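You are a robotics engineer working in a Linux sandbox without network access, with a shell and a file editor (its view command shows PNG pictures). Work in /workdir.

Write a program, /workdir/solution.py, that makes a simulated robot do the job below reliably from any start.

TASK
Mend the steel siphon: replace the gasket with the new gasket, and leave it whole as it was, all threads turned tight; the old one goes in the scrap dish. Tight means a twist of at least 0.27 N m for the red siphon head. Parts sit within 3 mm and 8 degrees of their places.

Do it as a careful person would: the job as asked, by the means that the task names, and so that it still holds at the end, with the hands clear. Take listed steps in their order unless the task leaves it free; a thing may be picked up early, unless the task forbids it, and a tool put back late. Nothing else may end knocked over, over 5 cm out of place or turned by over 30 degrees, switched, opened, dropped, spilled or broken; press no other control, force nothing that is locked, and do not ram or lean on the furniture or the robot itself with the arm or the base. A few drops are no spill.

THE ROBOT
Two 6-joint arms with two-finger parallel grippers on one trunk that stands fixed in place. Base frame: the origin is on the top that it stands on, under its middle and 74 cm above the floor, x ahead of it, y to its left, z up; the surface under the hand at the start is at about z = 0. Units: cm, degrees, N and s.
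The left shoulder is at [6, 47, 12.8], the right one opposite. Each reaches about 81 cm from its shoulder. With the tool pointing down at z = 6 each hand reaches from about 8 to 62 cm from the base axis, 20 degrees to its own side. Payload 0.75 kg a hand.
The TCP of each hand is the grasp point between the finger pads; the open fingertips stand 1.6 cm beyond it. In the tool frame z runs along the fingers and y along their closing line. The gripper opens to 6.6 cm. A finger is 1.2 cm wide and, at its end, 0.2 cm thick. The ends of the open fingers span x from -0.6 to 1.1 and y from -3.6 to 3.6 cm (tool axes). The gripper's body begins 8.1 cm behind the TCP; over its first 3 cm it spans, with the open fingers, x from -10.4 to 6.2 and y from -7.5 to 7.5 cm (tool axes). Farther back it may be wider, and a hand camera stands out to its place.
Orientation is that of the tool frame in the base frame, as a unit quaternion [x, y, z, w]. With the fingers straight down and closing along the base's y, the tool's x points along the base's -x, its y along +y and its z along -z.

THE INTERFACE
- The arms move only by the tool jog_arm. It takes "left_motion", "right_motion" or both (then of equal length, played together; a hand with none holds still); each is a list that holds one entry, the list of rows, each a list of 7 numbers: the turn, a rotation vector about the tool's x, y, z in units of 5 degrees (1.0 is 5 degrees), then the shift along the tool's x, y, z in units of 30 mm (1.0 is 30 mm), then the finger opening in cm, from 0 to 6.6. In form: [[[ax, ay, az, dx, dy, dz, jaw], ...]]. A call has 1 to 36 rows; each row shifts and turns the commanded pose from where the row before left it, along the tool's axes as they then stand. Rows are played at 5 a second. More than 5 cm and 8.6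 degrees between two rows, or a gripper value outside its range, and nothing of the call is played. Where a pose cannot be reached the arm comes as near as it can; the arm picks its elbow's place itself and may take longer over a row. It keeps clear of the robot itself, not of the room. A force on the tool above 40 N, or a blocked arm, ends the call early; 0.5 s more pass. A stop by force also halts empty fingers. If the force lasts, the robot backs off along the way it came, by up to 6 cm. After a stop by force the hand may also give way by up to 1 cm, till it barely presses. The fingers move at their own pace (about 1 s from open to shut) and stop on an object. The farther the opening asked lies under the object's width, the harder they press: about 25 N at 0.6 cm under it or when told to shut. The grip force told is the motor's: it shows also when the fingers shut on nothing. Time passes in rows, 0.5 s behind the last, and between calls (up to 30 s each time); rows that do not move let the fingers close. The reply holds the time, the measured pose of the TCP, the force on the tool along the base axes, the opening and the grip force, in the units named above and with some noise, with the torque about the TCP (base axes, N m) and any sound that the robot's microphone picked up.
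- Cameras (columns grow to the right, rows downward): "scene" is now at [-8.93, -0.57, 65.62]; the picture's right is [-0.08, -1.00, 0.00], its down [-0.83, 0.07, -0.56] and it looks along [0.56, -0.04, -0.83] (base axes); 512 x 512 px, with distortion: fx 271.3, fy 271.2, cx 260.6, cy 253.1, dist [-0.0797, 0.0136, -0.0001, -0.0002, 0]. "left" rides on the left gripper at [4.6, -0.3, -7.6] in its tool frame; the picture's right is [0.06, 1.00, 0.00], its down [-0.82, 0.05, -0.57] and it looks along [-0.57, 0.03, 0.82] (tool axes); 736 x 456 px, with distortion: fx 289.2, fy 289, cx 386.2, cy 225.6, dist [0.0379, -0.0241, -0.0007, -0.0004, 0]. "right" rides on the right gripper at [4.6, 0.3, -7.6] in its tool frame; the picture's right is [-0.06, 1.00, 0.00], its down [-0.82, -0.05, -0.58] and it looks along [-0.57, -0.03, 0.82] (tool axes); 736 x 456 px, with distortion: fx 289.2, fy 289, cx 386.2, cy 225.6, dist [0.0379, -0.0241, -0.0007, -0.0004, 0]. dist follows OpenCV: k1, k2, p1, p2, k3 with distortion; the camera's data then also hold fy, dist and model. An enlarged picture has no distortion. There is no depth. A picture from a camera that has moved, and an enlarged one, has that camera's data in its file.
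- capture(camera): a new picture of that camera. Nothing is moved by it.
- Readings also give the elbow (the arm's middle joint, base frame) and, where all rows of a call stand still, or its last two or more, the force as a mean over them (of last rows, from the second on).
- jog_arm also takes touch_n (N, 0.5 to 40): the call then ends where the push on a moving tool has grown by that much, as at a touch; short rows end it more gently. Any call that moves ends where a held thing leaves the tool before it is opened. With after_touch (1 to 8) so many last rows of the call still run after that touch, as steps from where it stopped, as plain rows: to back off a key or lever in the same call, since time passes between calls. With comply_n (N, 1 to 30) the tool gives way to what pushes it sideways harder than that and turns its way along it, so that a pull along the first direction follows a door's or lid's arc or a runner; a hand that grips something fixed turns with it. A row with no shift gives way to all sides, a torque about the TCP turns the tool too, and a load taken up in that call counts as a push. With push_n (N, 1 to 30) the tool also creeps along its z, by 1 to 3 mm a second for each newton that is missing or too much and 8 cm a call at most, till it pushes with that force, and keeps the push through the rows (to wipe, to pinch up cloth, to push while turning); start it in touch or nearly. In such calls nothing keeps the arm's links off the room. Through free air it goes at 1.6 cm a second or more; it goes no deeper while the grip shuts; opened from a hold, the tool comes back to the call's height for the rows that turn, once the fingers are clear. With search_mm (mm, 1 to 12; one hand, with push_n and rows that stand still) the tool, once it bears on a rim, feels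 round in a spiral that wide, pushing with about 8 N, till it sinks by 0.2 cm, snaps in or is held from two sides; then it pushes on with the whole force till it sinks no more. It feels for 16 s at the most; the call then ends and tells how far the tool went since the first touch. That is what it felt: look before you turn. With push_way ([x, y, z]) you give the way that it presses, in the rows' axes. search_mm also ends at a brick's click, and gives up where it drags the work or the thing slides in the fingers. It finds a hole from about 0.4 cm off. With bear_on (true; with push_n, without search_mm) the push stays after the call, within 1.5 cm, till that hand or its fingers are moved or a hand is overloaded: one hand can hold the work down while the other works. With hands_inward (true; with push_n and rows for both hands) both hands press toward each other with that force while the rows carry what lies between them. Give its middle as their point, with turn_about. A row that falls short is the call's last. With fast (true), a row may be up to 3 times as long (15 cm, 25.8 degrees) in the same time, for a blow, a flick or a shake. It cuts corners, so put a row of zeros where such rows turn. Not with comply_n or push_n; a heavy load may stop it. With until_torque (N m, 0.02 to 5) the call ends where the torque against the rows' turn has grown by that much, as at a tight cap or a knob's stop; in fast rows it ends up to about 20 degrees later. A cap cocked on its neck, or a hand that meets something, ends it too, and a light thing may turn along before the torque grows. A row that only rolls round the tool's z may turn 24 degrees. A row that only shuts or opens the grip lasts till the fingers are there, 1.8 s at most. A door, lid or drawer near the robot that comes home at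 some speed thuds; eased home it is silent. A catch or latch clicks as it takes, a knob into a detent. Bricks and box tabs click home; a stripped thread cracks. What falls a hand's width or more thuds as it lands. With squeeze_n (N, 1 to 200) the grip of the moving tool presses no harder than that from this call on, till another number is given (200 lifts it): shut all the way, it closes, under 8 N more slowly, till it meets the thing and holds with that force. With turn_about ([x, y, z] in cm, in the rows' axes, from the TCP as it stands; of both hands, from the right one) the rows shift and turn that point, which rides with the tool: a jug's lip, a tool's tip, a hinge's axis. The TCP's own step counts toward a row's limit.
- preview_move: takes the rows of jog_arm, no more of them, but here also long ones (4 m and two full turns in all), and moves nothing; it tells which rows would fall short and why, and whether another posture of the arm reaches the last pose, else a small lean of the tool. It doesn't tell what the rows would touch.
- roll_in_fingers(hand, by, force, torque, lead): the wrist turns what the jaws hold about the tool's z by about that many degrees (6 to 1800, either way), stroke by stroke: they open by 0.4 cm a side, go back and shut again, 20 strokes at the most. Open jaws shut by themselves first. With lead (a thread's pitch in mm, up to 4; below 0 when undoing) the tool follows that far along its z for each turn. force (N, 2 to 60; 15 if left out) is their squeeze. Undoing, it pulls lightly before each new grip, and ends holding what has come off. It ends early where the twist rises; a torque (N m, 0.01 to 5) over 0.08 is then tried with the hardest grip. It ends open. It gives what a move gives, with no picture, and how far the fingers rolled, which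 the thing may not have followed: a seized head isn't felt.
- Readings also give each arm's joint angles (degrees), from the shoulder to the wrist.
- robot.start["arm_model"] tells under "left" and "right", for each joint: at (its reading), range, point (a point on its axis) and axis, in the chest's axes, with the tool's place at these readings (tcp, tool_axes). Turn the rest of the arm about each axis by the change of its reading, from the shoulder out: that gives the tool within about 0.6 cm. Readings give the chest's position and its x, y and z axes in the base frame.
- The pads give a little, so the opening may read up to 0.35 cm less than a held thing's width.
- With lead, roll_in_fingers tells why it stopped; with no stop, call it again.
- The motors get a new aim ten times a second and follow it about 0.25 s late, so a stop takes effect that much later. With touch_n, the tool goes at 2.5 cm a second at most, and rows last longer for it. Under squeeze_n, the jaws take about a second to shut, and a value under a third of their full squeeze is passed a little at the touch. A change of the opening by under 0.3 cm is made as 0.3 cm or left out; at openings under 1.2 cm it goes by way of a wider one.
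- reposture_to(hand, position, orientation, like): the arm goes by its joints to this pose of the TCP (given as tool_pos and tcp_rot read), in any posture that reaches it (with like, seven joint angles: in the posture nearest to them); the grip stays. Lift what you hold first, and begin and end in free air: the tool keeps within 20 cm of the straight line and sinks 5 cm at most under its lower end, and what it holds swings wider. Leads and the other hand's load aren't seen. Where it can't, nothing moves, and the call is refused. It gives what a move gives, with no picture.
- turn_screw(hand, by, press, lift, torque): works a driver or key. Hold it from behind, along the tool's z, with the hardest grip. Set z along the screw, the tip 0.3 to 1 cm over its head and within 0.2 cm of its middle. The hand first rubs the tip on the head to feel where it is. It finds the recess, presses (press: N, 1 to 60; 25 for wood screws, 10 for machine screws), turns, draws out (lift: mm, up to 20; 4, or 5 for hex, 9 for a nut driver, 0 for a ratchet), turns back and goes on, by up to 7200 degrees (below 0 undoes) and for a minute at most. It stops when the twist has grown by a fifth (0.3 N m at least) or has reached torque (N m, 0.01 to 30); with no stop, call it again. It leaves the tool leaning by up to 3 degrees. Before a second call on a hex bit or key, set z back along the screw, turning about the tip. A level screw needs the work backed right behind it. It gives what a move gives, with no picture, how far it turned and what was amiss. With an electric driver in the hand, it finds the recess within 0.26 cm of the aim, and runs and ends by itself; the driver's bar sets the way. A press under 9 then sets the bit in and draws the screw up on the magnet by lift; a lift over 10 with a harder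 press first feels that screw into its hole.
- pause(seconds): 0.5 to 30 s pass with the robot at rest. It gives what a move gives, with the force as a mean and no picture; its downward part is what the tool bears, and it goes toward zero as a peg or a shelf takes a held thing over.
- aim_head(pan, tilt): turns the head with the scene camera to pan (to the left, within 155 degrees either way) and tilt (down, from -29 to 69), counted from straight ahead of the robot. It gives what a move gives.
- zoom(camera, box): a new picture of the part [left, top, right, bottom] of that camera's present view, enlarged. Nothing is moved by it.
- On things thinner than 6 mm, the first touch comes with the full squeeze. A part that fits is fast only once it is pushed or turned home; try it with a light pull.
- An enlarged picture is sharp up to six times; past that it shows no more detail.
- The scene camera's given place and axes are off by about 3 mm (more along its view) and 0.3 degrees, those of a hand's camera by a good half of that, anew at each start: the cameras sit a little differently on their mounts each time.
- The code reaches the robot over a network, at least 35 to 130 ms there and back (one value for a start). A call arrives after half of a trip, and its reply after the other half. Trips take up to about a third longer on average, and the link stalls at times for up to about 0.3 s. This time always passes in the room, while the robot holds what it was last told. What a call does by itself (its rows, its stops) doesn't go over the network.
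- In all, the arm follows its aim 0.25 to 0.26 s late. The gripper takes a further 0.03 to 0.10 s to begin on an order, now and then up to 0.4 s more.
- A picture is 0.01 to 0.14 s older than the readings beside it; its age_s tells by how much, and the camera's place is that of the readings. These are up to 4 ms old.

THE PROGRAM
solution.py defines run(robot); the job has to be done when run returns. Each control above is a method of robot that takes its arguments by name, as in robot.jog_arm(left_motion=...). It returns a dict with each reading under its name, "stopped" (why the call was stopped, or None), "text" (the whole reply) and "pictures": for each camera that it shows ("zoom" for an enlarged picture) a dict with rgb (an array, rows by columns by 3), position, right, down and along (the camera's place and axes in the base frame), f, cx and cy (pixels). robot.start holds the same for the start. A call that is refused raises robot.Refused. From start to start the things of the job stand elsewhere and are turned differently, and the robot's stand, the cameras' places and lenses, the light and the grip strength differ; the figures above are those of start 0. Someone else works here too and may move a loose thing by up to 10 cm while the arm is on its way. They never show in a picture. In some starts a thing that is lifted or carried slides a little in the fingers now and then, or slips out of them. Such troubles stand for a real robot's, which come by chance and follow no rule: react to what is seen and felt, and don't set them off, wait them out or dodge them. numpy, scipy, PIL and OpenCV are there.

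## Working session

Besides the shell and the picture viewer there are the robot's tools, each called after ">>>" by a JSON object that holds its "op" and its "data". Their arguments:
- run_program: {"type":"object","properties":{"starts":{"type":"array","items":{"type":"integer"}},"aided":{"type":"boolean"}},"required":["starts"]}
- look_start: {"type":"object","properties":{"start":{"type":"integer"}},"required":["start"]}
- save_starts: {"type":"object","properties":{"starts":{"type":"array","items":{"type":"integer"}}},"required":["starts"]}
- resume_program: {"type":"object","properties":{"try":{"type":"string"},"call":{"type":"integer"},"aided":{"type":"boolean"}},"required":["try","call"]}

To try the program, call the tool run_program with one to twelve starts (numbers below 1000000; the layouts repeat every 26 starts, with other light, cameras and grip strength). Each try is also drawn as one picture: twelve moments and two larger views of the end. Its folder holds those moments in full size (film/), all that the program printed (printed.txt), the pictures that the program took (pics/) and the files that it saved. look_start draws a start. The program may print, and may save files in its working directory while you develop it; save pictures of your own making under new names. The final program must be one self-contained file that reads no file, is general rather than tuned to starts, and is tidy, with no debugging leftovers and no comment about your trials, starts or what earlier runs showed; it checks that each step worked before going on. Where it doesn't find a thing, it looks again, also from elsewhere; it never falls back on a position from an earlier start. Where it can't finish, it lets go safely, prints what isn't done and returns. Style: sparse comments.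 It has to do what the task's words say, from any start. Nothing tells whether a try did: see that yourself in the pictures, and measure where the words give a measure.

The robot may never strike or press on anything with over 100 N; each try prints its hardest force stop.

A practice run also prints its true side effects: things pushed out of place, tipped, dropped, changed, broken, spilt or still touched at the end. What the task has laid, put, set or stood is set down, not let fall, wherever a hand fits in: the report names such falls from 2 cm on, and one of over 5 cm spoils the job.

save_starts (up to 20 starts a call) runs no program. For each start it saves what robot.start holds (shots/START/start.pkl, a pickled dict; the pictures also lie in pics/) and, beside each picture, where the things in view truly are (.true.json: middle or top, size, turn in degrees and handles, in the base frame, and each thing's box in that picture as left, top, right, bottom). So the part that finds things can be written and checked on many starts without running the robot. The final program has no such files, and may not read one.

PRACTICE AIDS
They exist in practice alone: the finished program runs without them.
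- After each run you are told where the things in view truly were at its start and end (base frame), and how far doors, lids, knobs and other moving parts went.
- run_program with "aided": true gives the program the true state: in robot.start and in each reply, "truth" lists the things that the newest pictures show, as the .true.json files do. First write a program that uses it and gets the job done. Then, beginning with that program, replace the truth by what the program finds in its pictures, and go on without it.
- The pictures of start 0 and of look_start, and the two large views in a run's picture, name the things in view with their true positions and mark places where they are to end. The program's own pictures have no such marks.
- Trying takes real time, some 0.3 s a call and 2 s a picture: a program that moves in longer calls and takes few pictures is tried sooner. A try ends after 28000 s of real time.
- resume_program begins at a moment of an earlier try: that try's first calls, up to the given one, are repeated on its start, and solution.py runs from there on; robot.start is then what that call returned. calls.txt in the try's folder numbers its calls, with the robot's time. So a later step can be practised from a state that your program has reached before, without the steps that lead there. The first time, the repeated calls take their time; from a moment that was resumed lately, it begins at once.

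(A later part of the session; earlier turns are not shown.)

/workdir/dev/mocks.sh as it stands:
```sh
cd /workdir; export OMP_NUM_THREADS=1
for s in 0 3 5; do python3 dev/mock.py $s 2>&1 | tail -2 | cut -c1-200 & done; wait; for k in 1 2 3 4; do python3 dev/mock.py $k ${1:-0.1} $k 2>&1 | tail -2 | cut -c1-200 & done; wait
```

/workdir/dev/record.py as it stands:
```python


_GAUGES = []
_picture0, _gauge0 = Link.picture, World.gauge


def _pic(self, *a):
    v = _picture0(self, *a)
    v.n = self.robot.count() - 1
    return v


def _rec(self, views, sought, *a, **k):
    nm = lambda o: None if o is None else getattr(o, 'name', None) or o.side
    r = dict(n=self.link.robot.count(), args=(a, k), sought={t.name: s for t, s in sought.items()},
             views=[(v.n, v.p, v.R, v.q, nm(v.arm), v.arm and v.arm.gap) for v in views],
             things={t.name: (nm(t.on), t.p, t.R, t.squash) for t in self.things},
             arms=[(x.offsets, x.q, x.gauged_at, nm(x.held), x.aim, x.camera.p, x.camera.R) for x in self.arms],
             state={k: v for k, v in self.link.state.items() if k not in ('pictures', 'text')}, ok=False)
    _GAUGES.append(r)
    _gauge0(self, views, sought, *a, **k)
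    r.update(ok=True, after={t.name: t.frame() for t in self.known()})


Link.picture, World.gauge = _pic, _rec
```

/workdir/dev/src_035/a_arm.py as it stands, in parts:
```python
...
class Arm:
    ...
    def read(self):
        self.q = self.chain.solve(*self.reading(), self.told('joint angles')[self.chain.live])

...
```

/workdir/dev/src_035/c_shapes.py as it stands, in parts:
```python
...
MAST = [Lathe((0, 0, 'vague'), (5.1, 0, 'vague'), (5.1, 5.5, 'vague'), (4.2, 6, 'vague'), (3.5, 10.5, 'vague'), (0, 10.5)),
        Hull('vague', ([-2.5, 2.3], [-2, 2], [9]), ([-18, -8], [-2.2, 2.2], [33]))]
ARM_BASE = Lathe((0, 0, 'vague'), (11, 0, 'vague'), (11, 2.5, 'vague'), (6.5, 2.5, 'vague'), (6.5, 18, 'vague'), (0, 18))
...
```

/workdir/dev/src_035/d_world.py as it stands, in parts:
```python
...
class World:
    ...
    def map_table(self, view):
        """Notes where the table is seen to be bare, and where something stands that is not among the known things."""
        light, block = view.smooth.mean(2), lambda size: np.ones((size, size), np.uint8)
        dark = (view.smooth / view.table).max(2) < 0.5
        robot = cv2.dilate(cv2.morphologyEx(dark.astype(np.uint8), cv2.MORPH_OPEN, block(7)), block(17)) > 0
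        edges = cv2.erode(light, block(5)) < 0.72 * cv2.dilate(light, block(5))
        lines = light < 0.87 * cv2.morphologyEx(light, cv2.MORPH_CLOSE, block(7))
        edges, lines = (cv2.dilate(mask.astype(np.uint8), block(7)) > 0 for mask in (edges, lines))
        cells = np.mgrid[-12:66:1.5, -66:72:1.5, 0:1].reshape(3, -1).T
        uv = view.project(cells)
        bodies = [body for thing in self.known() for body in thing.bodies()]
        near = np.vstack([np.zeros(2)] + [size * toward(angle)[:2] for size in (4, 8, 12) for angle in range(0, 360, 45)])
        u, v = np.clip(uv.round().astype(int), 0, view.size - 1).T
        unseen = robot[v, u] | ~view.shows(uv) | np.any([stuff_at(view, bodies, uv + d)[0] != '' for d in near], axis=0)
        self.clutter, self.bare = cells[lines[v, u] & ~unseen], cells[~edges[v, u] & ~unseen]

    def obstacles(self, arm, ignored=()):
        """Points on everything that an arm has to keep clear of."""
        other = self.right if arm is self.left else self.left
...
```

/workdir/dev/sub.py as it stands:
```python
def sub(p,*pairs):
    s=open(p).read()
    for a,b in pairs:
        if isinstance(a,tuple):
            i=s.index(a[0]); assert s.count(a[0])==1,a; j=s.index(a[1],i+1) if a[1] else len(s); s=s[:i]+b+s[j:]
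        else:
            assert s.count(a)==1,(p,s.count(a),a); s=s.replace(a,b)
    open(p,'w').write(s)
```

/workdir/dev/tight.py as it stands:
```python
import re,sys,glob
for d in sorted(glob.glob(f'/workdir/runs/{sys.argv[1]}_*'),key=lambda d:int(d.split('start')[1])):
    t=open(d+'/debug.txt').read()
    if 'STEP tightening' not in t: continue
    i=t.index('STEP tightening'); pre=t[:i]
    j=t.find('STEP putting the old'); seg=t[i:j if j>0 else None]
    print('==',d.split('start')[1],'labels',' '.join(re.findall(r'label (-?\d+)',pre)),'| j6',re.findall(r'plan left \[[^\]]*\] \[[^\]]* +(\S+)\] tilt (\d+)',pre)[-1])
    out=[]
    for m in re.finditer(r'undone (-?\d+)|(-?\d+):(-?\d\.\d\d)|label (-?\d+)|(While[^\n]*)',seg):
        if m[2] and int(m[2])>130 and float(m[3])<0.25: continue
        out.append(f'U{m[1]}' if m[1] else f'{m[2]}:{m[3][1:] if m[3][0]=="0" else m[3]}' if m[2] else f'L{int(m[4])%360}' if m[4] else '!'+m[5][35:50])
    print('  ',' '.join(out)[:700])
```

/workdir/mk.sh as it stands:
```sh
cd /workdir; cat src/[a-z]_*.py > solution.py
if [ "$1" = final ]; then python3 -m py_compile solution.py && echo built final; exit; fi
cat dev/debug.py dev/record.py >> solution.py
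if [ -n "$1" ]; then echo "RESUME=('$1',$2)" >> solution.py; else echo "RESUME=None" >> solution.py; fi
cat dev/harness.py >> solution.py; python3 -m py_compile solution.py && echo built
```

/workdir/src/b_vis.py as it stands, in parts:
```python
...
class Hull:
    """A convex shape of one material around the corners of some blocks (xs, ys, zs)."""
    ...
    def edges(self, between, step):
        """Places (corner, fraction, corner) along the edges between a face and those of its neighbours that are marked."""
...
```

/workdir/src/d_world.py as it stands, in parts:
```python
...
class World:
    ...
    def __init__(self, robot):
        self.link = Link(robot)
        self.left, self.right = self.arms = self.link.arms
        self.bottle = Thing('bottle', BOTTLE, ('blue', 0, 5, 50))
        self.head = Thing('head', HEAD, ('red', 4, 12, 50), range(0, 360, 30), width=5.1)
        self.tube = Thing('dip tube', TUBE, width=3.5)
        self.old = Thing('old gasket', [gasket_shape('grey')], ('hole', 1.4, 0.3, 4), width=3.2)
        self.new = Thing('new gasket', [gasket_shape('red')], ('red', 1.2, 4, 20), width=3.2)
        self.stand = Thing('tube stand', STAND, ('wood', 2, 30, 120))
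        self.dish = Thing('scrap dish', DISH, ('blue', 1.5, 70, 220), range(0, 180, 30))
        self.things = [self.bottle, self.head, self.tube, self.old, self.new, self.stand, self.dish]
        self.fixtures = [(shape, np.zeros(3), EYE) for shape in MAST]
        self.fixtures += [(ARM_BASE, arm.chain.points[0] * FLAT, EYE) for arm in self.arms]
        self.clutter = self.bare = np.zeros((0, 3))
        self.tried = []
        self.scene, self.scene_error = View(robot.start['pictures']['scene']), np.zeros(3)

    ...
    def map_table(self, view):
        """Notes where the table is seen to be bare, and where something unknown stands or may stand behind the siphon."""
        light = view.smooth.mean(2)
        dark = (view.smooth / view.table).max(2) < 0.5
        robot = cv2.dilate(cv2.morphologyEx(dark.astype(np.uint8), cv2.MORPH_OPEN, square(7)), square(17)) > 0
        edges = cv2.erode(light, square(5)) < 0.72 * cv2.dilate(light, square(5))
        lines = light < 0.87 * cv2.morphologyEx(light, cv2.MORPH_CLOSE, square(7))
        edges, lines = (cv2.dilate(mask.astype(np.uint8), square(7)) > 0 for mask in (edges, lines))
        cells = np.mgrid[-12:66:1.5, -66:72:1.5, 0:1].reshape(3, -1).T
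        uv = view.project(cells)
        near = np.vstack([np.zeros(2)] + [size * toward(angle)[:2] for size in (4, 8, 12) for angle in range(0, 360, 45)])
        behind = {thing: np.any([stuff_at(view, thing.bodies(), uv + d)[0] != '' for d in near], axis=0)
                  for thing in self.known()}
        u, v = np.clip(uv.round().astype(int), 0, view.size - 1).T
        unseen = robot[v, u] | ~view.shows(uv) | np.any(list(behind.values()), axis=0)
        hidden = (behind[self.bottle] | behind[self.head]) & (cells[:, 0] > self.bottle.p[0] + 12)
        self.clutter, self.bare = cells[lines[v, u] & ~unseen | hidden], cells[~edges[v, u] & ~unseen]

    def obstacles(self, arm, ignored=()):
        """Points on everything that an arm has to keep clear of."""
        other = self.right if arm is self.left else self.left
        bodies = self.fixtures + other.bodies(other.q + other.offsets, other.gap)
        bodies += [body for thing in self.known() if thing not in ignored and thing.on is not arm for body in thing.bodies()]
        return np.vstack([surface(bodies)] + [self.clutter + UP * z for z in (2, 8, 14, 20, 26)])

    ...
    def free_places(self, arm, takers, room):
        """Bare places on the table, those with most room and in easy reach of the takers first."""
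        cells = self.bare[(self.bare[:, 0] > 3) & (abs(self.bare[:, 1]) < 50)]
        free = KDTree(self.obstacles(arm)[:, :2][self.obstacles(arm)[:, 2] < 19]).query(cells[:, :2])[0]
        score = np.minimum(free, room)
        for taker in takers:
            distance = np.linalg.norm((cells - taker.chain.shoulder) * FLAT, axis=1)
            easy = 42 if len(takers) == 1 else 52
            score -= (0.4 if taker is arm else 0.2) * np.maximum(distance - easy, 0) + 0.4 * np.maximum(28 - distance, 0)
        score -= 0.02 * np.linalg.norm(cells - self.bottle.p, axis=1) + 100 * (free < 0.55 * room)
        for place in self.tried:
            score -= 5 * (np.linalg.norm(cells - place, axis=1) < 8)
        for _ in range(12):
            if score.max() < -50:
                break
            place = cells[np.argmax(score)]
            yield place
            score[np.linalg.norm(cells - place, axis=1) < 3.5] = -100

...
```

```bash
cd /workdir && export OMP_NUM_THREADS=1 && python3 - <<'E'
exec(open('dev/sub.py').read())
sub('src/d_world.py',
 ('"""Notes where the table is seen to be bare, and where something unknown stands or may stand behind the siphon."""',
  '"""Notes where the table is seen to be bare, where something unknown stands, and what the siphon hides."""'),
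 (("        hidden = (behind[self.bottle]","    def obstacles"),
"""        self.clutter, self.bare = cells[lines[v, u] & ~unseen], cells[~edges[v, u] & ~unseen]
        self.hidden = cells[(behind[self.bottle] | behind[self.head]) & (cells[:, 0] > self.bottle.p[0] + 8)]

"""),
 ("self.clutter = self.bare = np.zeros","self.clutter = self.bare = self.hidden = np.zeros"),
 (("        cells = self.bare[(self.bare[:, 0] > 3)","        score = np.minimum(free"),
"""        x, y, _ = self.bare.T
        cells = self.bare[(x > -4) & (x < self.bottle.p[0] + 8) & (abs(y) < 50)]
        points = np.vstack([self.obstacles(arm), self.hidden])
        free = KDTree(points[points[:, 2] < 19, :2]).query(cells[:, :2])[0]
"""))
E
sed -n '/def candidates/,/def over_dish/p;/def free_places/,/def travel/p' src/d_world.py; N=5 timeout 570 python3 dev/mc.py 030 031 032 034 036
```

```text
    def candidates(self, thing, view, others):
        """Places within reach where a patch of the thing's colour shows that nothing else accounts for."""
        view = view.arm.placed(view) if view.arm else view
        others = [other for other in others if other is not self.dish and other.on is not thing]
        bodies = self.fixtures + [body for other in others for body in other.bodies()]
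        bodies += [body for arm in self.arms for body in arm.bodies(arm.q + arm.offsets, arm.gap)]
        for patch in view.blobs(*thing.patch):
            p = patch * FLAT + UP * DISH_FLOOR * (thing is not self.dish and self.over_dish(patch))
            near = p[0] > -12 and abs(p[1]) < 60 and min(norm((p - arm.chain.shoulder) * FLAT) for arm in self.arms) < 72
            bare = not np.any(np.linalg.norm(self.clutter - p, axis=1) < 2)
            covered = stuff_at(view, bodies, view.project([patch]))[1][0] < norm(patch - view.p)
            if near and bare and not covered and all(norm(p - other.p) > 3.2 for other in others if other.on is None):
                yield p

    def over_dish(self, p):
    def free_places(self, arm, takers, room):
        """Bare places on the table, those with most room and in easy reach of the takers first."""
        x, y, _ = self.bare.T
        cells = self.bare[(x > -4) & (x < self.bottle.p[0] + 8) & (abs(y) < 50)]
        points = np.vstack([self.obstacles(arm), self.hidden])
        free = KDTree(points[points[:, 2] < 19, :2]).query(cells[:, :2])[0]
        score = np.minimum(free, room)
        for taker in takers:
            distance = np.linalg.norm((cells - taker.chain.shoulder) * FLAT, axis=1)
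            easy = 42 if len(takers) == 1 else 52
            score -= (0.4 if taker is arm else 0.2) * np.maximum(distance - easy, 0) + 0.4 * np.maximum(28 - distance, 0)
        score -= 0.02 * np.linalg.norm(cells - self.bottle.p, axis=1) + 100 * (free < 0.55 * room)
        for place in self.tried:
            score -= 5 * (np.linalg.norm(cells - place, axis=1) < 8)
        for _ in range(12):
            if score.max() < -50:
                break
            place = cells[np.argmax(score)]
            yield place
            score[np.linalg.norm(cells - place, axis=1) < 3.5] = -100

    def travel(self, arm, q):
21 start73 b [26.  5.] head[12. 18.] old[14. -4.] worst 6.1 
20 start72 b [21. 10.] head[-3. 15.] old[  6. -14.] worst 7.8 
19 start71 b [30.  5.] head[ 6. 18.] old[15.  4.] worst 99.0 
18 start70 b [21.  0.] head[-3. 18.] old[10. 10.] worst 9.7 
17 start69 b [21. 10.] head[ 2. 18.] old[12. -2.] worst 4.3 
16 start68 b [26. 10.] head[-3. 21.] old[14.  3.] worst 11.3 
15 start67 b [25. 10.] head[-2. 18.] old[15.  0.] worst 9.6 
14 start66 b [20.  5.] head[ 0. 20.] old[ 9. 12.] worst 6.8 
13 start65 b [31. 10.] head[ 4. 18.] old[14.  6.] worst 13.1 
6 start58 b [20. -0.] head[ 8. 16.] old[ 14. -14.] worst 9.0 
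3 start55 b [21. 10.] head[-3. 14.] old[15. -3.] worst 3.8 
25 start51 b [21. 10.] head[-3. 26.] old[14. -3.] worst 9.7 
0 start52 b [26.  5.] head[ 3. 18.] old[14. -4.] worst 8.4 
24 start50 b [20. 10.] head[ 3. 18.] old[14. -4.] worst 6.0 
23 start49 b [20. 10.] head[ 4. 15.] old[12.  0.] worst 13.0 
22 start48 b [26.  5.] head[ 9. 16.] old[14. -2.] worst 99.0 
12 start38 b [21.  5.] head[ 3. 18.] old[12. -6.] worst 7.4 
11 start37 b [31. 10.] head[-2. 18.] old[14.  4.] worst 16.3 
10 start36 b [31. 10.] head[-3. 18.] old[12.  8.] worst 99.0 
9 start35 b [31. 10.] head[-2. 18.] old[18.  3.] worst 99.0 
8 start34 b [26.  5.] head[12. 18.] old[14.  0.] worst 4.0 
7 start33 b [25. 10.] head[ 6. 18.] old[14.  2.] worst 7.7 
4 start30 b [20. 10.] head[ 3. 18.] old[14. -4.] worst 2.5 
5 start5 b [21. 10.] head[-3. 16.] old[14. -2.] worst 6.7 
2 start28 b [31. 10.] head[12. 14.] old[27. -4.] worst 11.1 
1 start27 b [25.  5.] head[16. 20.] old[12.  4.] worst 99.0 
{'n': 130, 'pass': 1}
```

```bash
cd /workdir && export OMP_NUM_THREADS=1 && python3 - <<'E'
exec(open('dev/sub.py').read())
sub('src/c_shapes.py',
 ("""([-18, -8], [-2.2, 2.2], [33]))]""","""([-18, -8], [-2.2, 2.2], [33])),
        Hull('vague', ([-30, -16], [-2.5, 2.5], [33]), ([-24, -11], [-2.5, 2.5], [60]))]"""))
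sub('src/d_world.py',
 ("near = p[0] > -12 and","near = p[0] > -16 and"),
 ("        score = np.minimum(free, room)\n","        score = np.minimum(free, room) - 0.4 * np.maximum(4 - cells[:, 0], 0)\n"))
E
SEED=1 N=10 timeout 575 python3 dev/mc.py 030 031 032 034 036
```

```text
21 start73 b [26.  5.] head[12. 18.] old[14. -4.] worst 6.7 
20 start72 b [21. 10.] head[ 6. 12.] old[  6. -14.] worst 7.9 
19 start71 b [30.  5.] head[ 6. 18.] old[15.  4.] worst 99.0 
18 start70 b [21.  0.] head[10. 14.] old[ 10. -10.] worst 9.4 
17 start69 b [21. 10.] head[ 2. 18.] old[12. -2.] worst 5.2 
16 start68 b [26. 10.] head[-3. 21.] old[14.  3.] worst 8.7 
15 start67 b [25. 10.] head[ 8. 16.] old[15.  0.] worst 9.6 
14 start66 b [20.  5.] head[ 2. 18.] old[ 9. 10.] worst 5.8 
13 start65 b [31. 10.] head[ 4. 18.] old[14.  6.] worst 12.2 
6 start58 b [20. -0.] head[ 8. 16.] old[ 14. -14.] worst 7.8 
3 start55 b [21. 10.] head[ 8. 10.] old[15. -3.] worst 8.4 
25 start51 b [21. 10.] head[-3. 26.] old[14. -3.] worst 9.7 
0 start52 b [26.  5.] head[ 3. 18.] old[14. -4.] worst 7.0 
24 start50 b [20. 10.] head[ 3. 18.] old[14. -4.] worst 5.4 
23 start49 b [20. 10.] head[ 4. 15.] old[12.  0.] worst 13.1 
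22 start48 b [26.  5.] head[ 9. 16.] old[14. -2.] worst 99.0 
12 start38 b [21.  5.] head[ 4. 20.] old[12. -6.] worst 7.7 ['MISS3 pick new [24. 13.]']
11 start37 b [31. 10.] head[14.  9.] old[12. -6.] worst 15.6 
10 start36 b [31. 10.] head[12. 12.] old[  9. -10.] worst 99.0 
9 start35 b [31. 10.] head[33. 50.] old[18.  3.] worst 99.0 
8 start34 b [26.  5.] head[12. 18.] old[14.  0.] worst 2.6 
7 start33 b [25. 10.] head[ 6. 18.] old[14.  2.] worst 5.4 
4 start30 b [20. 10.] head[ 4. 20.] old[14. -4.] worst -0.4 ['HIT pick new [34. 20.] -0.4']
5 start5 b [21. 10.] head[-3. 16.] old[14. -2.] worst 7.0 
2 start28 b [31. 10.] head[12. 14.] old[27. -4.] worst 10.7 
1 start27 b [25.  5.] head[16. 20.] old[12.  4.] worst 99.0 
{'n': 260, 'miss': 1, 'hit': 1}
```

```bash
cd /workdir && export OMP_NUM_THREADS=1 && awk '/STEP taking the old/{p=1} /STEP fitting/{exit} p' runs/036_start55/debug.txt | cut -c1-220 | head -14; for s in 55 71; do echo "== $s"; grep -o "label -\?[0-9]*\|STEP [a-z]* the [a-z]*" runs/036_start$s/debug.txt | sed 's/label //; s/STEP //' | tr '\n' ' '; echo; done; awk '/STEP tightening/{p=1} /STEP putting the old/{exit} p' runs/036_start55/debug.txt | cut -c1-330 | tail -8; python3 dev/tight.py 036 2>&1 | cut -c1-200
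```

```text
215 STEP taking the old gasket out 320 05:01:18
216 plan left [21.38 10.38 20.25] [67.  7. 86.  0. 87.  7.] tilt 0 0.1s
223 gauge 0.73 bottle[.42 -.08 0 0 0 0] left[.21 -.12 .24 -.14 -.24 .69] old[.01 0 .04 0 0 0]
229 gauge 0.8 bottle[-.04 -.03 0 0 0 0] left[-.01 -.03 -.03 -.07 -.03 .07] old[0 -.01 .01 0 0 0]
While taking the old gasket out: the fingers shut to 3.7 cm, not on the old gasket.
244 STEP taking the old gasket out 353 05:02:22
245 plan left [21.77 10.26 20.31] [67.  8. 85.  0. 87.  7.] tilt 0 0.1s
252 gauge 0.79 bottle[.04 .04 0 0 0 0] left[.01 -.05 .10 0 -.10 -.16] old[0 0 .01 0 0 0]
254 gauge 0.78 bottle[-.01 0 0 0 0 0] left[0 -.03 -.03 .02 -.02 .01] old[.01 0 .01 0 0 0]
260 shut old gasket 3.1 14.4 err [.08 .04 .05] [.05 0 .13]
w[1 0.17] w[-0 0.25] w[-5 0.36] w[-3 0.54] w[-5 0.78] w[-2 1.06] 277 plan left [16.4  -3.34  2.73] [ 78.  38.  72.  -0.  70. -27.] tilt 0 0.1s
277 plan right [16.33 -2.72  2.35] [ 77.  28.  91.  -0.  61. -43.] tilt 0 0.2s
284 gauge* 0.81 bottle[-.09 -.14 0 0 0 0] left[-.07 .03 .08 -.37 .19 -.03] old[-.17 .01 .01 -.90 -6.69 0]
== 55
finding the parts taking the head -181 -181 -179 -179 -176 -174 -172 -171 lifting the dip taking the old taking the old fitting the new putting the dip putting the head -165 tightening the head -163 -164 -164 -163 -165 -165 -167 putting the old 
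== 71
finding the parts taking the head -180 -180 -180 -173 -173 -170 -167 -167 lifting the dip taking the old fitting the new putting the dip putting the head -164 tightening the head -164 -167 -167 -172 -174 -174 -178 putting the old 
label -164 undone 626 508 shut head 5.07 27.8 err [.08 .07 -.06] [.15 -.02 -.09]
561:0.13 496:0.13 445:0.16 519 gauge 0.99 bottle[-.02 .04 0 0 0 0] left[0 .01 0 -.01 .01 .02] head[0 0 .01 0 0 -.47]
label -163 undone 444 524 shut head 5.04 28.3 err [.03 -.03 -.01] [.03 -.04 -.02]
379:0.12 314:0.16 265:0.11 539 gauge 0.96 bottle[-.03 .03 0 0 0 0] left[0 -.01 -.01 -.09 -.02 0] head[0 0 .01 0 0 .17]
label -165 undone 266 545 shut head 5.04 27.8 err [-.03 .02 -.03] [.16 -.01 -.02]
201:0.16 136:0.15 86:0.17 559 gauge 0.99 bottle[-.02 -.02 0 0 0 0] left[0 .01 .01 .07 -.01 .01] head[0 0 .04 0 0 -.17]
label -165 undone 86 567 shut head 5.0 28.0 err [.06 .09 .05] [.11 -.04 .02]
35:0.15 29:0.16 23:0.22 17:0.37 13:0.42 9:0.48 5:0.52 1:0.56 -3:0.62 584 gauge 0.96 bottle[-.23 -.01 0 0 0 0] left[-.03 -.04 -.05 -.02 -.13 .11] head[0 0 .01 0 0 1.81]
== 51 labels -182 -182 -182 -182 -182 -181 -182 -183 -178 | j6 ('-6.', '0')
   L183 U995 L184 U816 L182 U638 L182 U458 L183 U276 96:.14 L182 U96 35:.15 29:.15 23:.20 17:.33 13:.40 9:.46 5:.52 1:.64 -3:.62 L181 U-1
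== 55 labels -181 -181 -179 -179 -176 -174 -172 -171 -165 | j6 ('7.', '0')
   L197 U983 L196 U805 L196 U626 L197 U444 L195 U266 86:.17 L195 U86 35:.15 29:.16 23:.22 17:.37 13:.42 9:.48 5:.52 1:.56 -3:.62 L193 U1
== 58 labels 180 180 180 180 180 180 180 180 184 | j6 ('-1.', '0')
   L183 U996 L184 U815 L184 U635 L183 U456 L183 U276 95:.14 L182 U96 35:.12 29:.17 23:.27 17:.39 13:.43 9:.55 5:.49 1:.53 -3:.63 L181 U6 ! is short of it L182 U6 -0:.34 -4:.53 -8:.59 -12:.65 -16:.72 L
== 65 labels -181 -180 -179 -178 -178 -178 -173 -174 -151 | j6 ('-4.', '0')
   L210 U984 L209 U804 L210 U624 L209 U444 L209 U264 84:.13 L209 U84 35:.16 29:.12 23:.23 17:.34 13:.41 9:.47 5:.59 1:.58 -3:.55 L208 U0 L209 U-1 -29:.33 L182 U-0
== 66 labels -181 -181 -180 -179 -180 -179 -180 -179 -180 | j6 ('-4.', '0')
   L180 U998 L179 U820 L179 U640 L180 U460 L180 U280 99:.16 L179 U101 36:.17 30:.16 24:.15 18:.24 12:.38 8:.46 4:.51 -0:.61 -4:.62 L179 U-4
== 67 labels -181 -181 -179 -179 -179 -177 -177 -176 -178 | j6 ('2.', '0')
   L184 U1004 L184 U823 L184 U643 L184 U463 L184 U283 103:.17 L184 U104 39:.16 33:.18 27:.18 21:.26 15:.39 11:.50 7:.53 3:.64 -1:.60 L182 U1
== 68 labels -180 -180 -180 -180 -180 -178 -179 -179 -179 | j6 ('2.', '0')
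   L181 U1007 L181 U827 L180 U648 L181 U467 L180 U288 108:.16 L180 U108 43:.18 35:.16 29:.20 23:.26 17:.38 13:.46 9:.40 5:.32 1:.47 -3:.52 -7:.60 -11:.59 L181 U3
== 69 labels -181 -181 -180 -181 -179 -180 -179 -179 -177 | j6 ('-7.', '0')
   L181 U999 L182 U820 L182 U640 L182 U460 L182 U280 100:.14 L182 U99 35:.18 29:.17 23:.22 17:.33 13:.40 9:.47 5:.54 1:.29 -3:.51 -7:.60 L182 U4
== 70 labels 180 180 180 180 180 180 181 181 182 | j6 ('-2.', '0')
   L181 U997 L181 U817 L181 U638 L181 U457 L180 U278 97:.18 L180 U97 35:.17 29:.14 23:.22 17:.35 13:.37 9:.29 5:.36 1:.39 -3:.47 -7:.55 -11:.60 -15:.59 L179 U1
== 71 labels -180 -180 -180 -173 -173 -170 -167 -167 -164 | j6 ('-1.', '0')
   L196 U988 L193 U812 L193 U631 L188 U455 L186 U277 97:.13 L186 U98 35:.13 29:.09 23:.20 17:.25 11:.36 7:.48 3:.51 -1:.57 -5:.60 L182 U0
== 73 labels -181 -180 -180 -180 -180 -180 -180 -181 -180 | j6 ('5.', '0')
   L179 U1005 L179 U825 L180 U646 L179 U465 L179 U286 105:.14 L179 U105 40:.15 34:.17 28:.10 22:.22 16:.36 12:.46 8:.51 4:.58 0:.59 L178 U3
```

```bash
cd /workdir && export OMP_NUM_THREADS=1 && ./mk.sh && timeout 570 bash dev/mocks.sh 0.1
```

```text
built
The gasket is replaced, the head is tight and the old gasket is in the dish.
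clock 661 jogs 358 [None, None]
The gasket is replaced, the head is tight and the old gasket is in the dish.
clock 646 jogs 358 [None, None]
The gasket is replaced, the head is tight and the old gasket is in the dish.
clock 657 jogs 360 [None, None]
The gasket is replaced, the head is tight and the old gasket is in the dish.
clock 756 jogs 413 [None, None]
The gasket is replaced, the head is tight and the old gasket is in the dish.
clock 981 jogs 537 [None, None]
The gasket is replaced, the head is tight and the old gasket is in the dish.
clock 829 jogs 460 [None, None]
Not done: finding the parts, taking the head off, lifting the dip tube out, taking the old gasket out, fitting the new gasket, putting the dip tube back, putting the head on, tightening the head, putt
clock 266 jogs 180 [None, None]
```

>>> {"op": "run_program", "data": {"starts": [65,72,74,75,76,77,78,79,80,81,82,83]}}

```text
start 65: the program ran to its end; ended at 934 s after 654 calls; force stops 0; side effects: none; picture: runs/037_start65/film.png
truly, at the start (base frame, cm): new gasket middle [20.0, 22.1, 0.8], turned 65.0 degrees; red siphon head middle [30.6, 9.5, 21.1], turned -90.0 degrees; scrap dish top [18.8, -10.5, 0.4], turned -99.0 degrees; steel siphon bottle middle [30.6, 10.0, 9.3], turned -90.0 degrees; tube stand middle [35.6, 30.0, 3.8], turned -90.0 degrees; leaflet middle [57.7, 38.5, 13.3], turned -83.0 degrees
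truly, at the end (base frame, cm): red siphon head middle [30.5, 10.1, 21.1], turned -82.0 degrees; gasket middle [18.6, -10.6, 1.2], turned -152.0 degrees; scrap dish top [18.8, -10.4, 0.4], turned -99.0 degrees; tube stand middle [35.6, 30.0, 3.8], turned -90.0 degrees; leaflet middle [57.7, 38.5, 13.3], turned -83.0 degrees
The gasket is replaced, the head is tight and the old gasket is in the dish.

start 72: the program ran to its end; ended at 984 s after 680 calls; force stops 0; side effects: none; picture: runs/037_start72/film.png
truly, at the start (base frame, cm): new gasket middle [6.9, 22.4, 0.8], turned 87.0 degrees; red siphon head middle [20.6, 9.5, 21.1], turned -90.0 degrees; scrap dish top [21.2, -6.5, 0.4], turned -103.0 degrees; leaflet middle [45.3, 37.8, 13.3], turned -101.0 degrees; tube stand middle [25.6, 30.0, 3.8], turned -90.0 degrees; steel siphon bottle middle [20.6, 10.0, 9.3], turned -90.0 degrees
truly, at the end (base frame, cm): red siphon head middle [20.7, 9.7, 21.1], turned -85.0 degrees; gasket middle [21.3, -6.1, 1.2], turned 44.0 degrees; scrap dish top [21.2, -6.4, 0.4], turned -103.0 degrees; leaflet middle [45.3, 37.8, 13.3], turned -101.0 degrees; tube stand middle [25.6, 30.0, 3.8], turned -90.0 degrees
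While putting the old gasket in the dish: the old gasket did not show as expected.
The gasket is replaced, the head is tight and the old gasket is in the dish.

start 74: the program ran to its end; ended at 998 s after 693 calls; force stops 0; side effects: none; picture: runs/037_start74/film.png
truly, at the start (base frame, cm): new gasket middle [25.1, 16.3, 0.8], turned 109.0 degrees; red siphon head middle [25.6, 4.5, 21.1], turned -90.0 degrees; scrap dish top [23.4, -13.5, 0.4], turned -52.0 degrees; steel siphon bottle middle [25.6, 5.0, 9.3], turned -90.0 degrees; tube stand middle [30.6, 25.0, 3.8], turned -90.0 degrees; leaflet middle [50.5, 45.3, 13.3], turned -95.0 degrees
truly, at the end (base frame, cm): red siphon head middle [25.7, 4.5, 21.1], turned -97.0 degrees; gasket middle [23.3, -13.4, 1.2], turned 156.0 degrees; scrap dish top [23.4, -13.5, 0.4], turned -52.0 degrees; leaflet middle [50.5, 45.3, 13.3], turned -95.0 degrees; tube stand middle [30.6, 25.0, 3.8], turned -90.0 degrees
While putting the head on: the head did not show as expected.
The gasket is replaced, the head is tight and the old gasket is in the dish.

start 75: the program ran to its end; ended at 906 s after 658 calls; force stops 0; side effects: none; picture: runs/037_start75/film.png
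truly, at the start (base frame, cm): new gasket middle [-0.1, 28.3, 0.8], turned 123.0 degrees; red siphon head middle [20.6, 9.5, 21.1], turned -90.0 degrees; scrap dish top [22.0, -7.9, 0.4], turned -107.0 degrees; tube stand middle [25.6, 30.0, 3.8], turned -90.0 degrees; leaflet middle [45.9, 39.2, 13.3], turned -82.0 degrees; steel siphon bottle middle [20.6, 10.0, 9.3], turned -90.0 degrees
truly, at the end (base frame, cm): red siphon head middle [20.4, 9.6, 21.1], turned -84.0 degrees; gasket middle [22.0, -7.7, 1.2], turned 152.0 degrees; scrap dish top [22.0, -7.9, 0.4], turned -107.0 degrees; leaflet middle [45.9, 39.2, 13.3], turned -82.0 degrees; tube stand middle [25.6, 30.0, 3.8], turned -90.0 degrees
The gasket is replaced, the head is tight and the old gasket is in the dish.

start 76: the program ran to its end; ended at 930 s after 643 calls; force stops 0; side effects: none; picture: runs/037_start76/film.png
truly, at the start (base frame, cm): new gasket middle [14.5, 28.5, 0.8], turned 126.0 degrees; red siphon head middle [20.6, 9.5, 21.1], turned -90.0 degrees; scrap dish top [25.5, -19.9, 0.4], turned -86.0 degrees; steel siphon bottle middle [20.6, 10.0, 9.3], turned -90.0 degrees; tube stand middle [25.6, 30.0, 3.8], turned -90.0 degrees; leaflet middle [45.0, 38.0, 13.3], turned -99.0 degrees; scrap dish middle [25.5, -19.9, 1.3], turned -86.0 degrees
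truly, at the end (base frame, cm): red siphon head middle [20.5, 10.1, 21.1], turned -88.0 degrees; gasket middle [25.4, -20.1, 1.2], turned -133.0 degrees; scrap dish top [25.5, -19.9, 0.4], turned -86.0 degrees; leaflet middle [45.0, 38.0, 13.3], turned -99.0 degrees; tube stand middle [25.6, 30.0, 3.8], turned -90.0 degrees; scrap dish middle [25.5, -19.9, 1.3], turned -86.0 degrees
The gasket is replaced, the head is tight and the old gasket is in the dish.

start 77: the program ran to its end; ended at 969 s after 663 calls; force stops 0; side effects: none; picture: runs/037_start77/film.png
truly, at the start (base frame, cm): new gasket middle [7.8, 17.0, 0.8], turned -41.0 degrees; red siphon head middle [20.6, 9.5, 21.1], turned -90.0 degrees; scrap dish top [12.0, -19.0, 0.4], turned -104.0 degrees; steel siphon bottle middle [20.6, 10.0, 9.3], turned -90.0 degrees; tube stand middle [25.6, 30.0, 3.8], turned -90.0 degrees; leaflet middle [46.5, 34.9, 13.3], turned -98.0 degrees
truly, at the end (base frame, cm): red siphon head middle [20.6, 9.8, 21.1], turned -88.0 degrees; gasket middle [11.6, -19.1, 1.2], turned 30.0 degrees; scrap dish top [12.0, -19.0, 0.4], turned -104.0 degrees; leaflet middle [46.5, 34.9, 13.3], turned -98.0 degrees; tube stand middle [25.6, 30.0, 3.8], turned -90.0 degrees
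The gasket is replaced, the head is tight and the old gasket is in the dish.

start 78: the program ran to its end; ended at 888 s after 667 calls; force stops 0; side effects: none; picture: runs/037_start78/film.png
truly, at the start (base frame, cm): new gasket middle [18.1, 18.8, 0.8], turned 129.0 degrees; red siphon head middle [25.6, 4.5, 21.1], turned -90.0 degrees; scrap dish top [19.2, -22.6, 0.4], turned -63.0 degrees; steel siphon bottle middle [25.6, 5.0, 9.3], turned -90.0 degrees; tube stand middle [30.6, 25.0, 3.8], turned -90.0 degrees; scrap dish middle [19.2, -22.6, 1.3], turned -63.0 degrees
truly, at the end (base frame, cm): red siphon head middle [25.4, 4.6, 21.1], turned -86.0 degrees; gasket middle [19.5, -22.8, 1.2], turned -179.0 degrees; scrap dish top [19.3, -22.4, 0.4], turned -63.0 degrees; leaflet middle [52.9, 38.8, 13.3], turned -93.0 degrees; tube stand middle [30.6, 25.0, 3.8], turned -90.0 degrees; scrap dish middle [19.3, -22.4, 1.3], turned -63.0 degrees
The gasket is replaced, the head is tight and the old gasket is in the dish.

start 79: the program ran to its end; ended at 921 s after 627 calls; force stops 0; side effects: none; picture: runs/037_start79/film.png
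truly, at the start (base frame, cm): new gasket middle [6.2, 17.7, 0.8], turned 121.0 degrees; red siphon head middle [25.6, 4.5, 21.1], turned -90.0 degrees; scrap dish top [14.2, -13.2, 0.4], turned -84.0 degrees; tube stand middle [30.6, 25.0, 3.8], turned -90.0 degrees; steel siphon bottle middle [25.6, 5.0, 9.3], turned -90.0 degrees; leaflet middle [50.8, 39.6, 13.3], turned -83.0 degrees
truly, at the end (base frame, cm): red siphon head middle [25.6, 4.6, 21.1], turned -89.0 degrees; gasket middle [14.0, -13.3, 1.2], turned -13.0 degrees; scrap dish top [14.2, -13.2, 0.4], turned -84.0 degrees; leaflet middle [50.8, 39.6, 13.3], turned -83.0 degrees; tube stand middle [30.6, 25.0, 3.8], turned -90.0 degrees
The gasket is replaced, the head is tight and the old gasket is in the dish.

start 80: the program ran to its end; ended at 924 s after 643 calls; force stops 0; side effects: none; picture: runs/037_start80/film.png
truly, at the start (base frame, cm): new gasket middle [17.9, 27.2, 0.8], turned 113.0 degrees; red siphon head middle [30.6, 9.5, 21.1], turned -90.0 degrees; scrap dish top [13.0, -9.7, 0.4], turned -92.0 degrees; tube stand middle [35.6, 30.0, 3.8], turned -90.0 degrees; steel siphon bottle middle [30.6, 10.0, 9.3], turned -90.0 degrees; leaflet middle [55.7, 42.3, 13.3], turned -84.0 degrees
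truly, at the end (base frame, cm): red siphon head middle [30.5, 9.8, 21.1], turned -90.0 degrees; gasket middle [12.8, -9.9, 1.2], turned -148.0 degrees; scrap dish top [13.0, -9.7, 0.4], turned -92.0 degrees; leaflet middle [55.7, 42.3, 13.3], turned -84.0 degrees; tube stand middle [35.6, 30.0, 3.8], turned -90.0 degrees
The gasket is replaced, the head is tight and the old gasket is in the dish.

start 81: the program ran to its end; ended at 931 s after 641 calls; force stops 0; side effects: none; picture: runs/037_start81/film.png
truly, at the start (base frame, cm): new gasket middle [4.9, 20.2, 0.8], turned -54.0 degrees; red siphon head middle [20.6, 9.5, 21.1], turned -90.0 degrees; scrap dish top [20.2, -22.3, 0.4], turned -89.0 degrees; leaflet middle [45.9, 32.8, 13.3], turned -100.0 degrees; tube stand middle [25.6, 30.0, 3.8], turned -90.0 degrees; steel siphon bottle middle [20.6, 10.0, 9.3], turned -90.0 degrees; scrap dish middle [20.2, -22.3, 1.3], turned -89.0 degrees
truly, at the end (base frame, cm): red siphon head middle [20.7, 9.4, 21.1], turned -86.0 degrees; gasket middle [20.0, -22.4, 1.2], turned 31.0 degrees; scrap dish top [20.2, -22.3, 0.4], turned -89.0 degrees; leaflet middle [45.9, 32.8, 13.3], turned -100.0 degrees; tube stand middle [25.6, 30.0, 3.8], turned -90.0 degrees; scrap dish middle [20.2, -22.3, 1.3], turned -89.0 degrees
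The gasket is replaced, the head is tight and the old gasket is in the dish.

start 82: the program ran to its end; ended at 593 s after 439 calls; force stops 0; side effects: soda tube is still touched; picture: runs/037_start82/film.png
truly, at the start (base frame, cm): new gasket middle [29.9, 18.2, 0.8], turned -175.0 degrees; red siphon head middle [20.6, 9.5, 21.1], turned -90.0 degrees; scrap dish top [20.6, -22.8, 0.4], turned -107.0 degrees; steel siphon bottle middle [20.6, 10.0, 9.3], turned -90.0 degrees; tube stand middle [25.6, 30.0, 3.8], turned -90.0 degrees; leaflet middle [46.7, 43.7, 13.3], turned -92.0 degrees; scrap dish middle [20.6, -22.8, 1.3], turned -107.0 degrees
truly, at the end (base frame, cm): new gasket middle [14.1, -3.2, 0.8], turned -121.0 degrees; white dip tube middle [20.7, 10.5, 30.2], turned -86.0 degrees; brass valve middle [20.8, 10.5, 39.4], turned -86.0 degrees; valve spring middle [20.8, 10.5, 40.2], turned -86.0 degrees; red siphon head middle [3.2, 16.9, 3.8], turned -105.0 degrees; gasket middle [20.6, 10.3, 18.6], turned -97.0 degrees; scrap dish top [20.6, -22.8, 0.4], turned -107.0 degrees; leaflet middle [46.7, 43.7, 13.3], turned -92.0 degrees; steel siphon bottle middle [20.7, 10.3, 9.3], turned -80.0 degrees; tube stand middle [25.6, 30.0, 3.8], turned -90.0 degrees
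While taking the old gasket out: the old gasket slipped out of the left hand.
While fitting the new gasket: the new gasket did not show as expected.
While fitting the new gasket: the new gasket did not show as expected.
While fitting the new gasket: the new gasket did not show as expected.
While fitting the new gasket: the new gasket did not show as expected.
While fitting the new gasket: the new gasket did not show as expected.
While fitting the new gasket: the new gasket did not show as expected.
Not done: fitting the new gasket, putting the dip tube back, putting the head on, tightening the head, putting the old gasket in the dish.

start 83: the program ran to its end; ended at 926 s after 630 calls; force stops 0; side effects: none; picture: runs/037_start83/film.png
truly, at the start (base frame, cm): new gasket middle [9.5, 18.8, 0.8], turned 98.0 degrees; red siphon head middle [20.6, 9.5, 21.1], turned -90.0 degrees; scrap dish top [16.2, -15.1, 0.4], turned -66.0 degrees; steel siphon bottle middle [20.6, 10.0, 9.3], turned -90.0 degrees; tube stand middle [25.6, 30.0, 3.8], turned -90.0 degrees; leaflet middle [42.3, 50.6, 13.3], turned -90.0 degrees
truly, at the end (base frame, cm): red siphon head middle [20.2, 9.7, 21.1], turned -92.0 degrees; gasket middle [16.5, -14.7, 1.2], turned -164.0 degrees; scrap dish top [16.3, -14.9, 0.4], turned -66.0 degrees; leaflet middle [42.3, 50.6, 13.3], turned -90.0 degrees; tube stand middle [25.6, 30.0, 3.8], turned -90.0 degrees
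The gasket is replaced, the head is tight and the old gasket is in the dish.
```

```bash
cd /workdir && awk '/STEP taking the old/{p=1} p' runs/037_start82/debug.txt | cut -c1-260 | head -40; ls runs/037_start82/*.jpg | tail -32 | xargs -n1 basename | tr '\n' ' '
```

```text
232 STEP taking the old gasket out 331 07:38:37
233 plan left [20.46 10.37 20.25] [68.  7. 86. -0. 87. -7.] tilt 0 0.1s
242 gauge 0.76 bottle[.04 -.01 0 0 0 0] left[-.11 -.01 .24 -.15 -.64 .06] old[0 0 .07 0 0 0]
245 gauge 0.79 bottle[-.07 .04 0 0 0 0] left[-.03 .01 .04 .12 -.33 -.02] old[0 0 .12 0 0 0]
251 shut old gasket 3.07 17.6 err [.03 -.12 .15] [.21 -.08 .04]
w[-1 0.09] w[-1 0.12] w[-5 0.14] w[-3 0.20] w[-5 0.30] w[-0 0.39] w[-2 0.46] w[-2 0.72] While taking the old gasket out: the old gasket slipped out of the left hand.
278 STEP taking the old gasket out 401 07:41:22
281 STEP fitting the new gasket 401 07:41:30
282 plan left [29.73 18.27  2.32] [ 45.  21. 104.  12.  66.  39.] tilt 15 0.4s
290 gauge 0.72 bottle[0 -.07 0 0 0 0] new[.29 .47 0 0 0 0] left[.19 .13 -.26 -.63 .67 1.39]
292 gauge 0.72 bottle[-.03 -.02 0 0 0 0] new[-.03 -.01 0 0 0 0] left[-.01 .02 .01 -.03 -.06 -.04]
298 shut new gasket 3.07 16.0 err [-.12 .01 -.01] [0 -.12 .01]
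299 plan left [20.97 10.5  21.84] [ 62.  13.  76.  11. 101.  48.] tilt 15 0.1s
307 gauge 0.72 bottle[-.19 .14 0 0 0 0] left[.22 .17 .12 .10 .06 -.83] new[0 .04 -.06 -1.45 -1.12 0]
314 gauge 0.79 bottle[-.03 -.02 0 0 0 0] left[-.02 .03 .03 -.03 .01 .02] new[.02 .02 -.04 -1.24 .25 0]
w[21 0.95] 323 plan left [20.2  10.47 20.6 ] [69.  6. 86. -0. 87. -6.] tilt 0 0.1s
331 gaugeFAIL 0.0 bottle[0 0 0 0 0 0] left[-.01 -.22 -.18 .35 -.54 -.10] new[0 0 0 0 0 0]
While fitting the new gasket: the new gasket did not show as expected.
338 STEP fitting the new gasket 473 07:44:46
338 plan left [20.2  10.47 20.6 ] [69.  6. 86. -0. 87. -6.] tilt 0 0.1s
344 gaugeFAIL 0.0 bottle[0 0 0 0 0 0] left[-.29 -.56 -.10 .27 -.22 -.64] new[0 0 0 0 0 0]
While fitting the new gasket: the new gasket did not show as expected.
351 STEP fitting the new gasket 490 07:45:19
351 plan left [20.2  10.47 20.6 ] [69.  6. 86. -0. 87. -6.] tilt 0 0.1s
358 gaugeFAIL 0.0 bottle[0 0 0 0 0 0] left[-.18 -.56 -.07 .60 -.10 .06] new[0 0 0 0 0 0]
While fitting the new gasket: the new gasket did not show as expected.
365 STEP fitting the new gasket 508 07:45:58
365 plan left [20.2  10.47 20.6 ] [69.  6. 86. -0. 87. -6.] tilt 0 0.1s
370 gaugeFAIL 0.0 bottle[.02 0 0 0 0 0] left[-.26 -.51 -.07 .26 -.32 -.61] new[0 0 0 0 0 0]
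While fitting the new gasket: the new gasket did not show as expected.
377 STEP fitting the new gasket 524 07:46:36
377 plan left [20.2  10.47 20.6 ] [69.  6. 86. -0. 87. -6.] tilt 0 0.1s
385 gaugeFAIL 0.0 bottle[0 0 0 0 0 0] left[-.17 -.53 -.08 .61 -.16 .10] new[0 0 0 0 0 0]
While fitting the new gasket: the new gasket did not show as expected.
392 STEP fitting the new gasket 543 07:47:17
392 plan left [20.2  10.47 20.6 ] [69.  6. 86. -0. 87. -6.] tilt 0 0.1s
396 gaugeFAIL 0.0 bottle[0 0 0 0 0 0] left[-.19 -.61 -.10 .68 0 .16] new[0 0 0 0 0 0]
While fitting the new gasket: the new gasket did not show as expected.
411 gaugeFAIL 0.12 bottle[-.18 .04 0 0 0 0] right[.17 -.20 .13 -.30 .76 .76] dip[-.02 0 0 0 .24 .09] new[-.02 0 -.08 0 0 0]
423 gaugeFAIL 0.1 bottle[-.13 .05 0 0 0 0] right[.29 -.28 .15 -.40 .77 .56] dip[-.01 0 -.02 0 .33 .07] new[-.01 0 -.10 0 0 0]
g0016.jpg g0028.jpg g0032.jpg g0048.jpg g0069.jpg g0089.jpg g0108.jpg g0127.jpg g0148.jpg g0168.jpg g0192.jpg g0219.jpg g0221.jpg g0231.jpg g0242.jpg g0245.jpg g0290.jpg g0292.jpg g0307.jpg g0314.jpg g0331FAIL.jpg g0344FAIL.jpg g0358FAIL.jpg g0370FAIL.jpg g0385FAIL.jpg g0396FAIL.jpg g0411FAIL.jpg g0423FAIL.jpg g0435FAIL.jpg 
```

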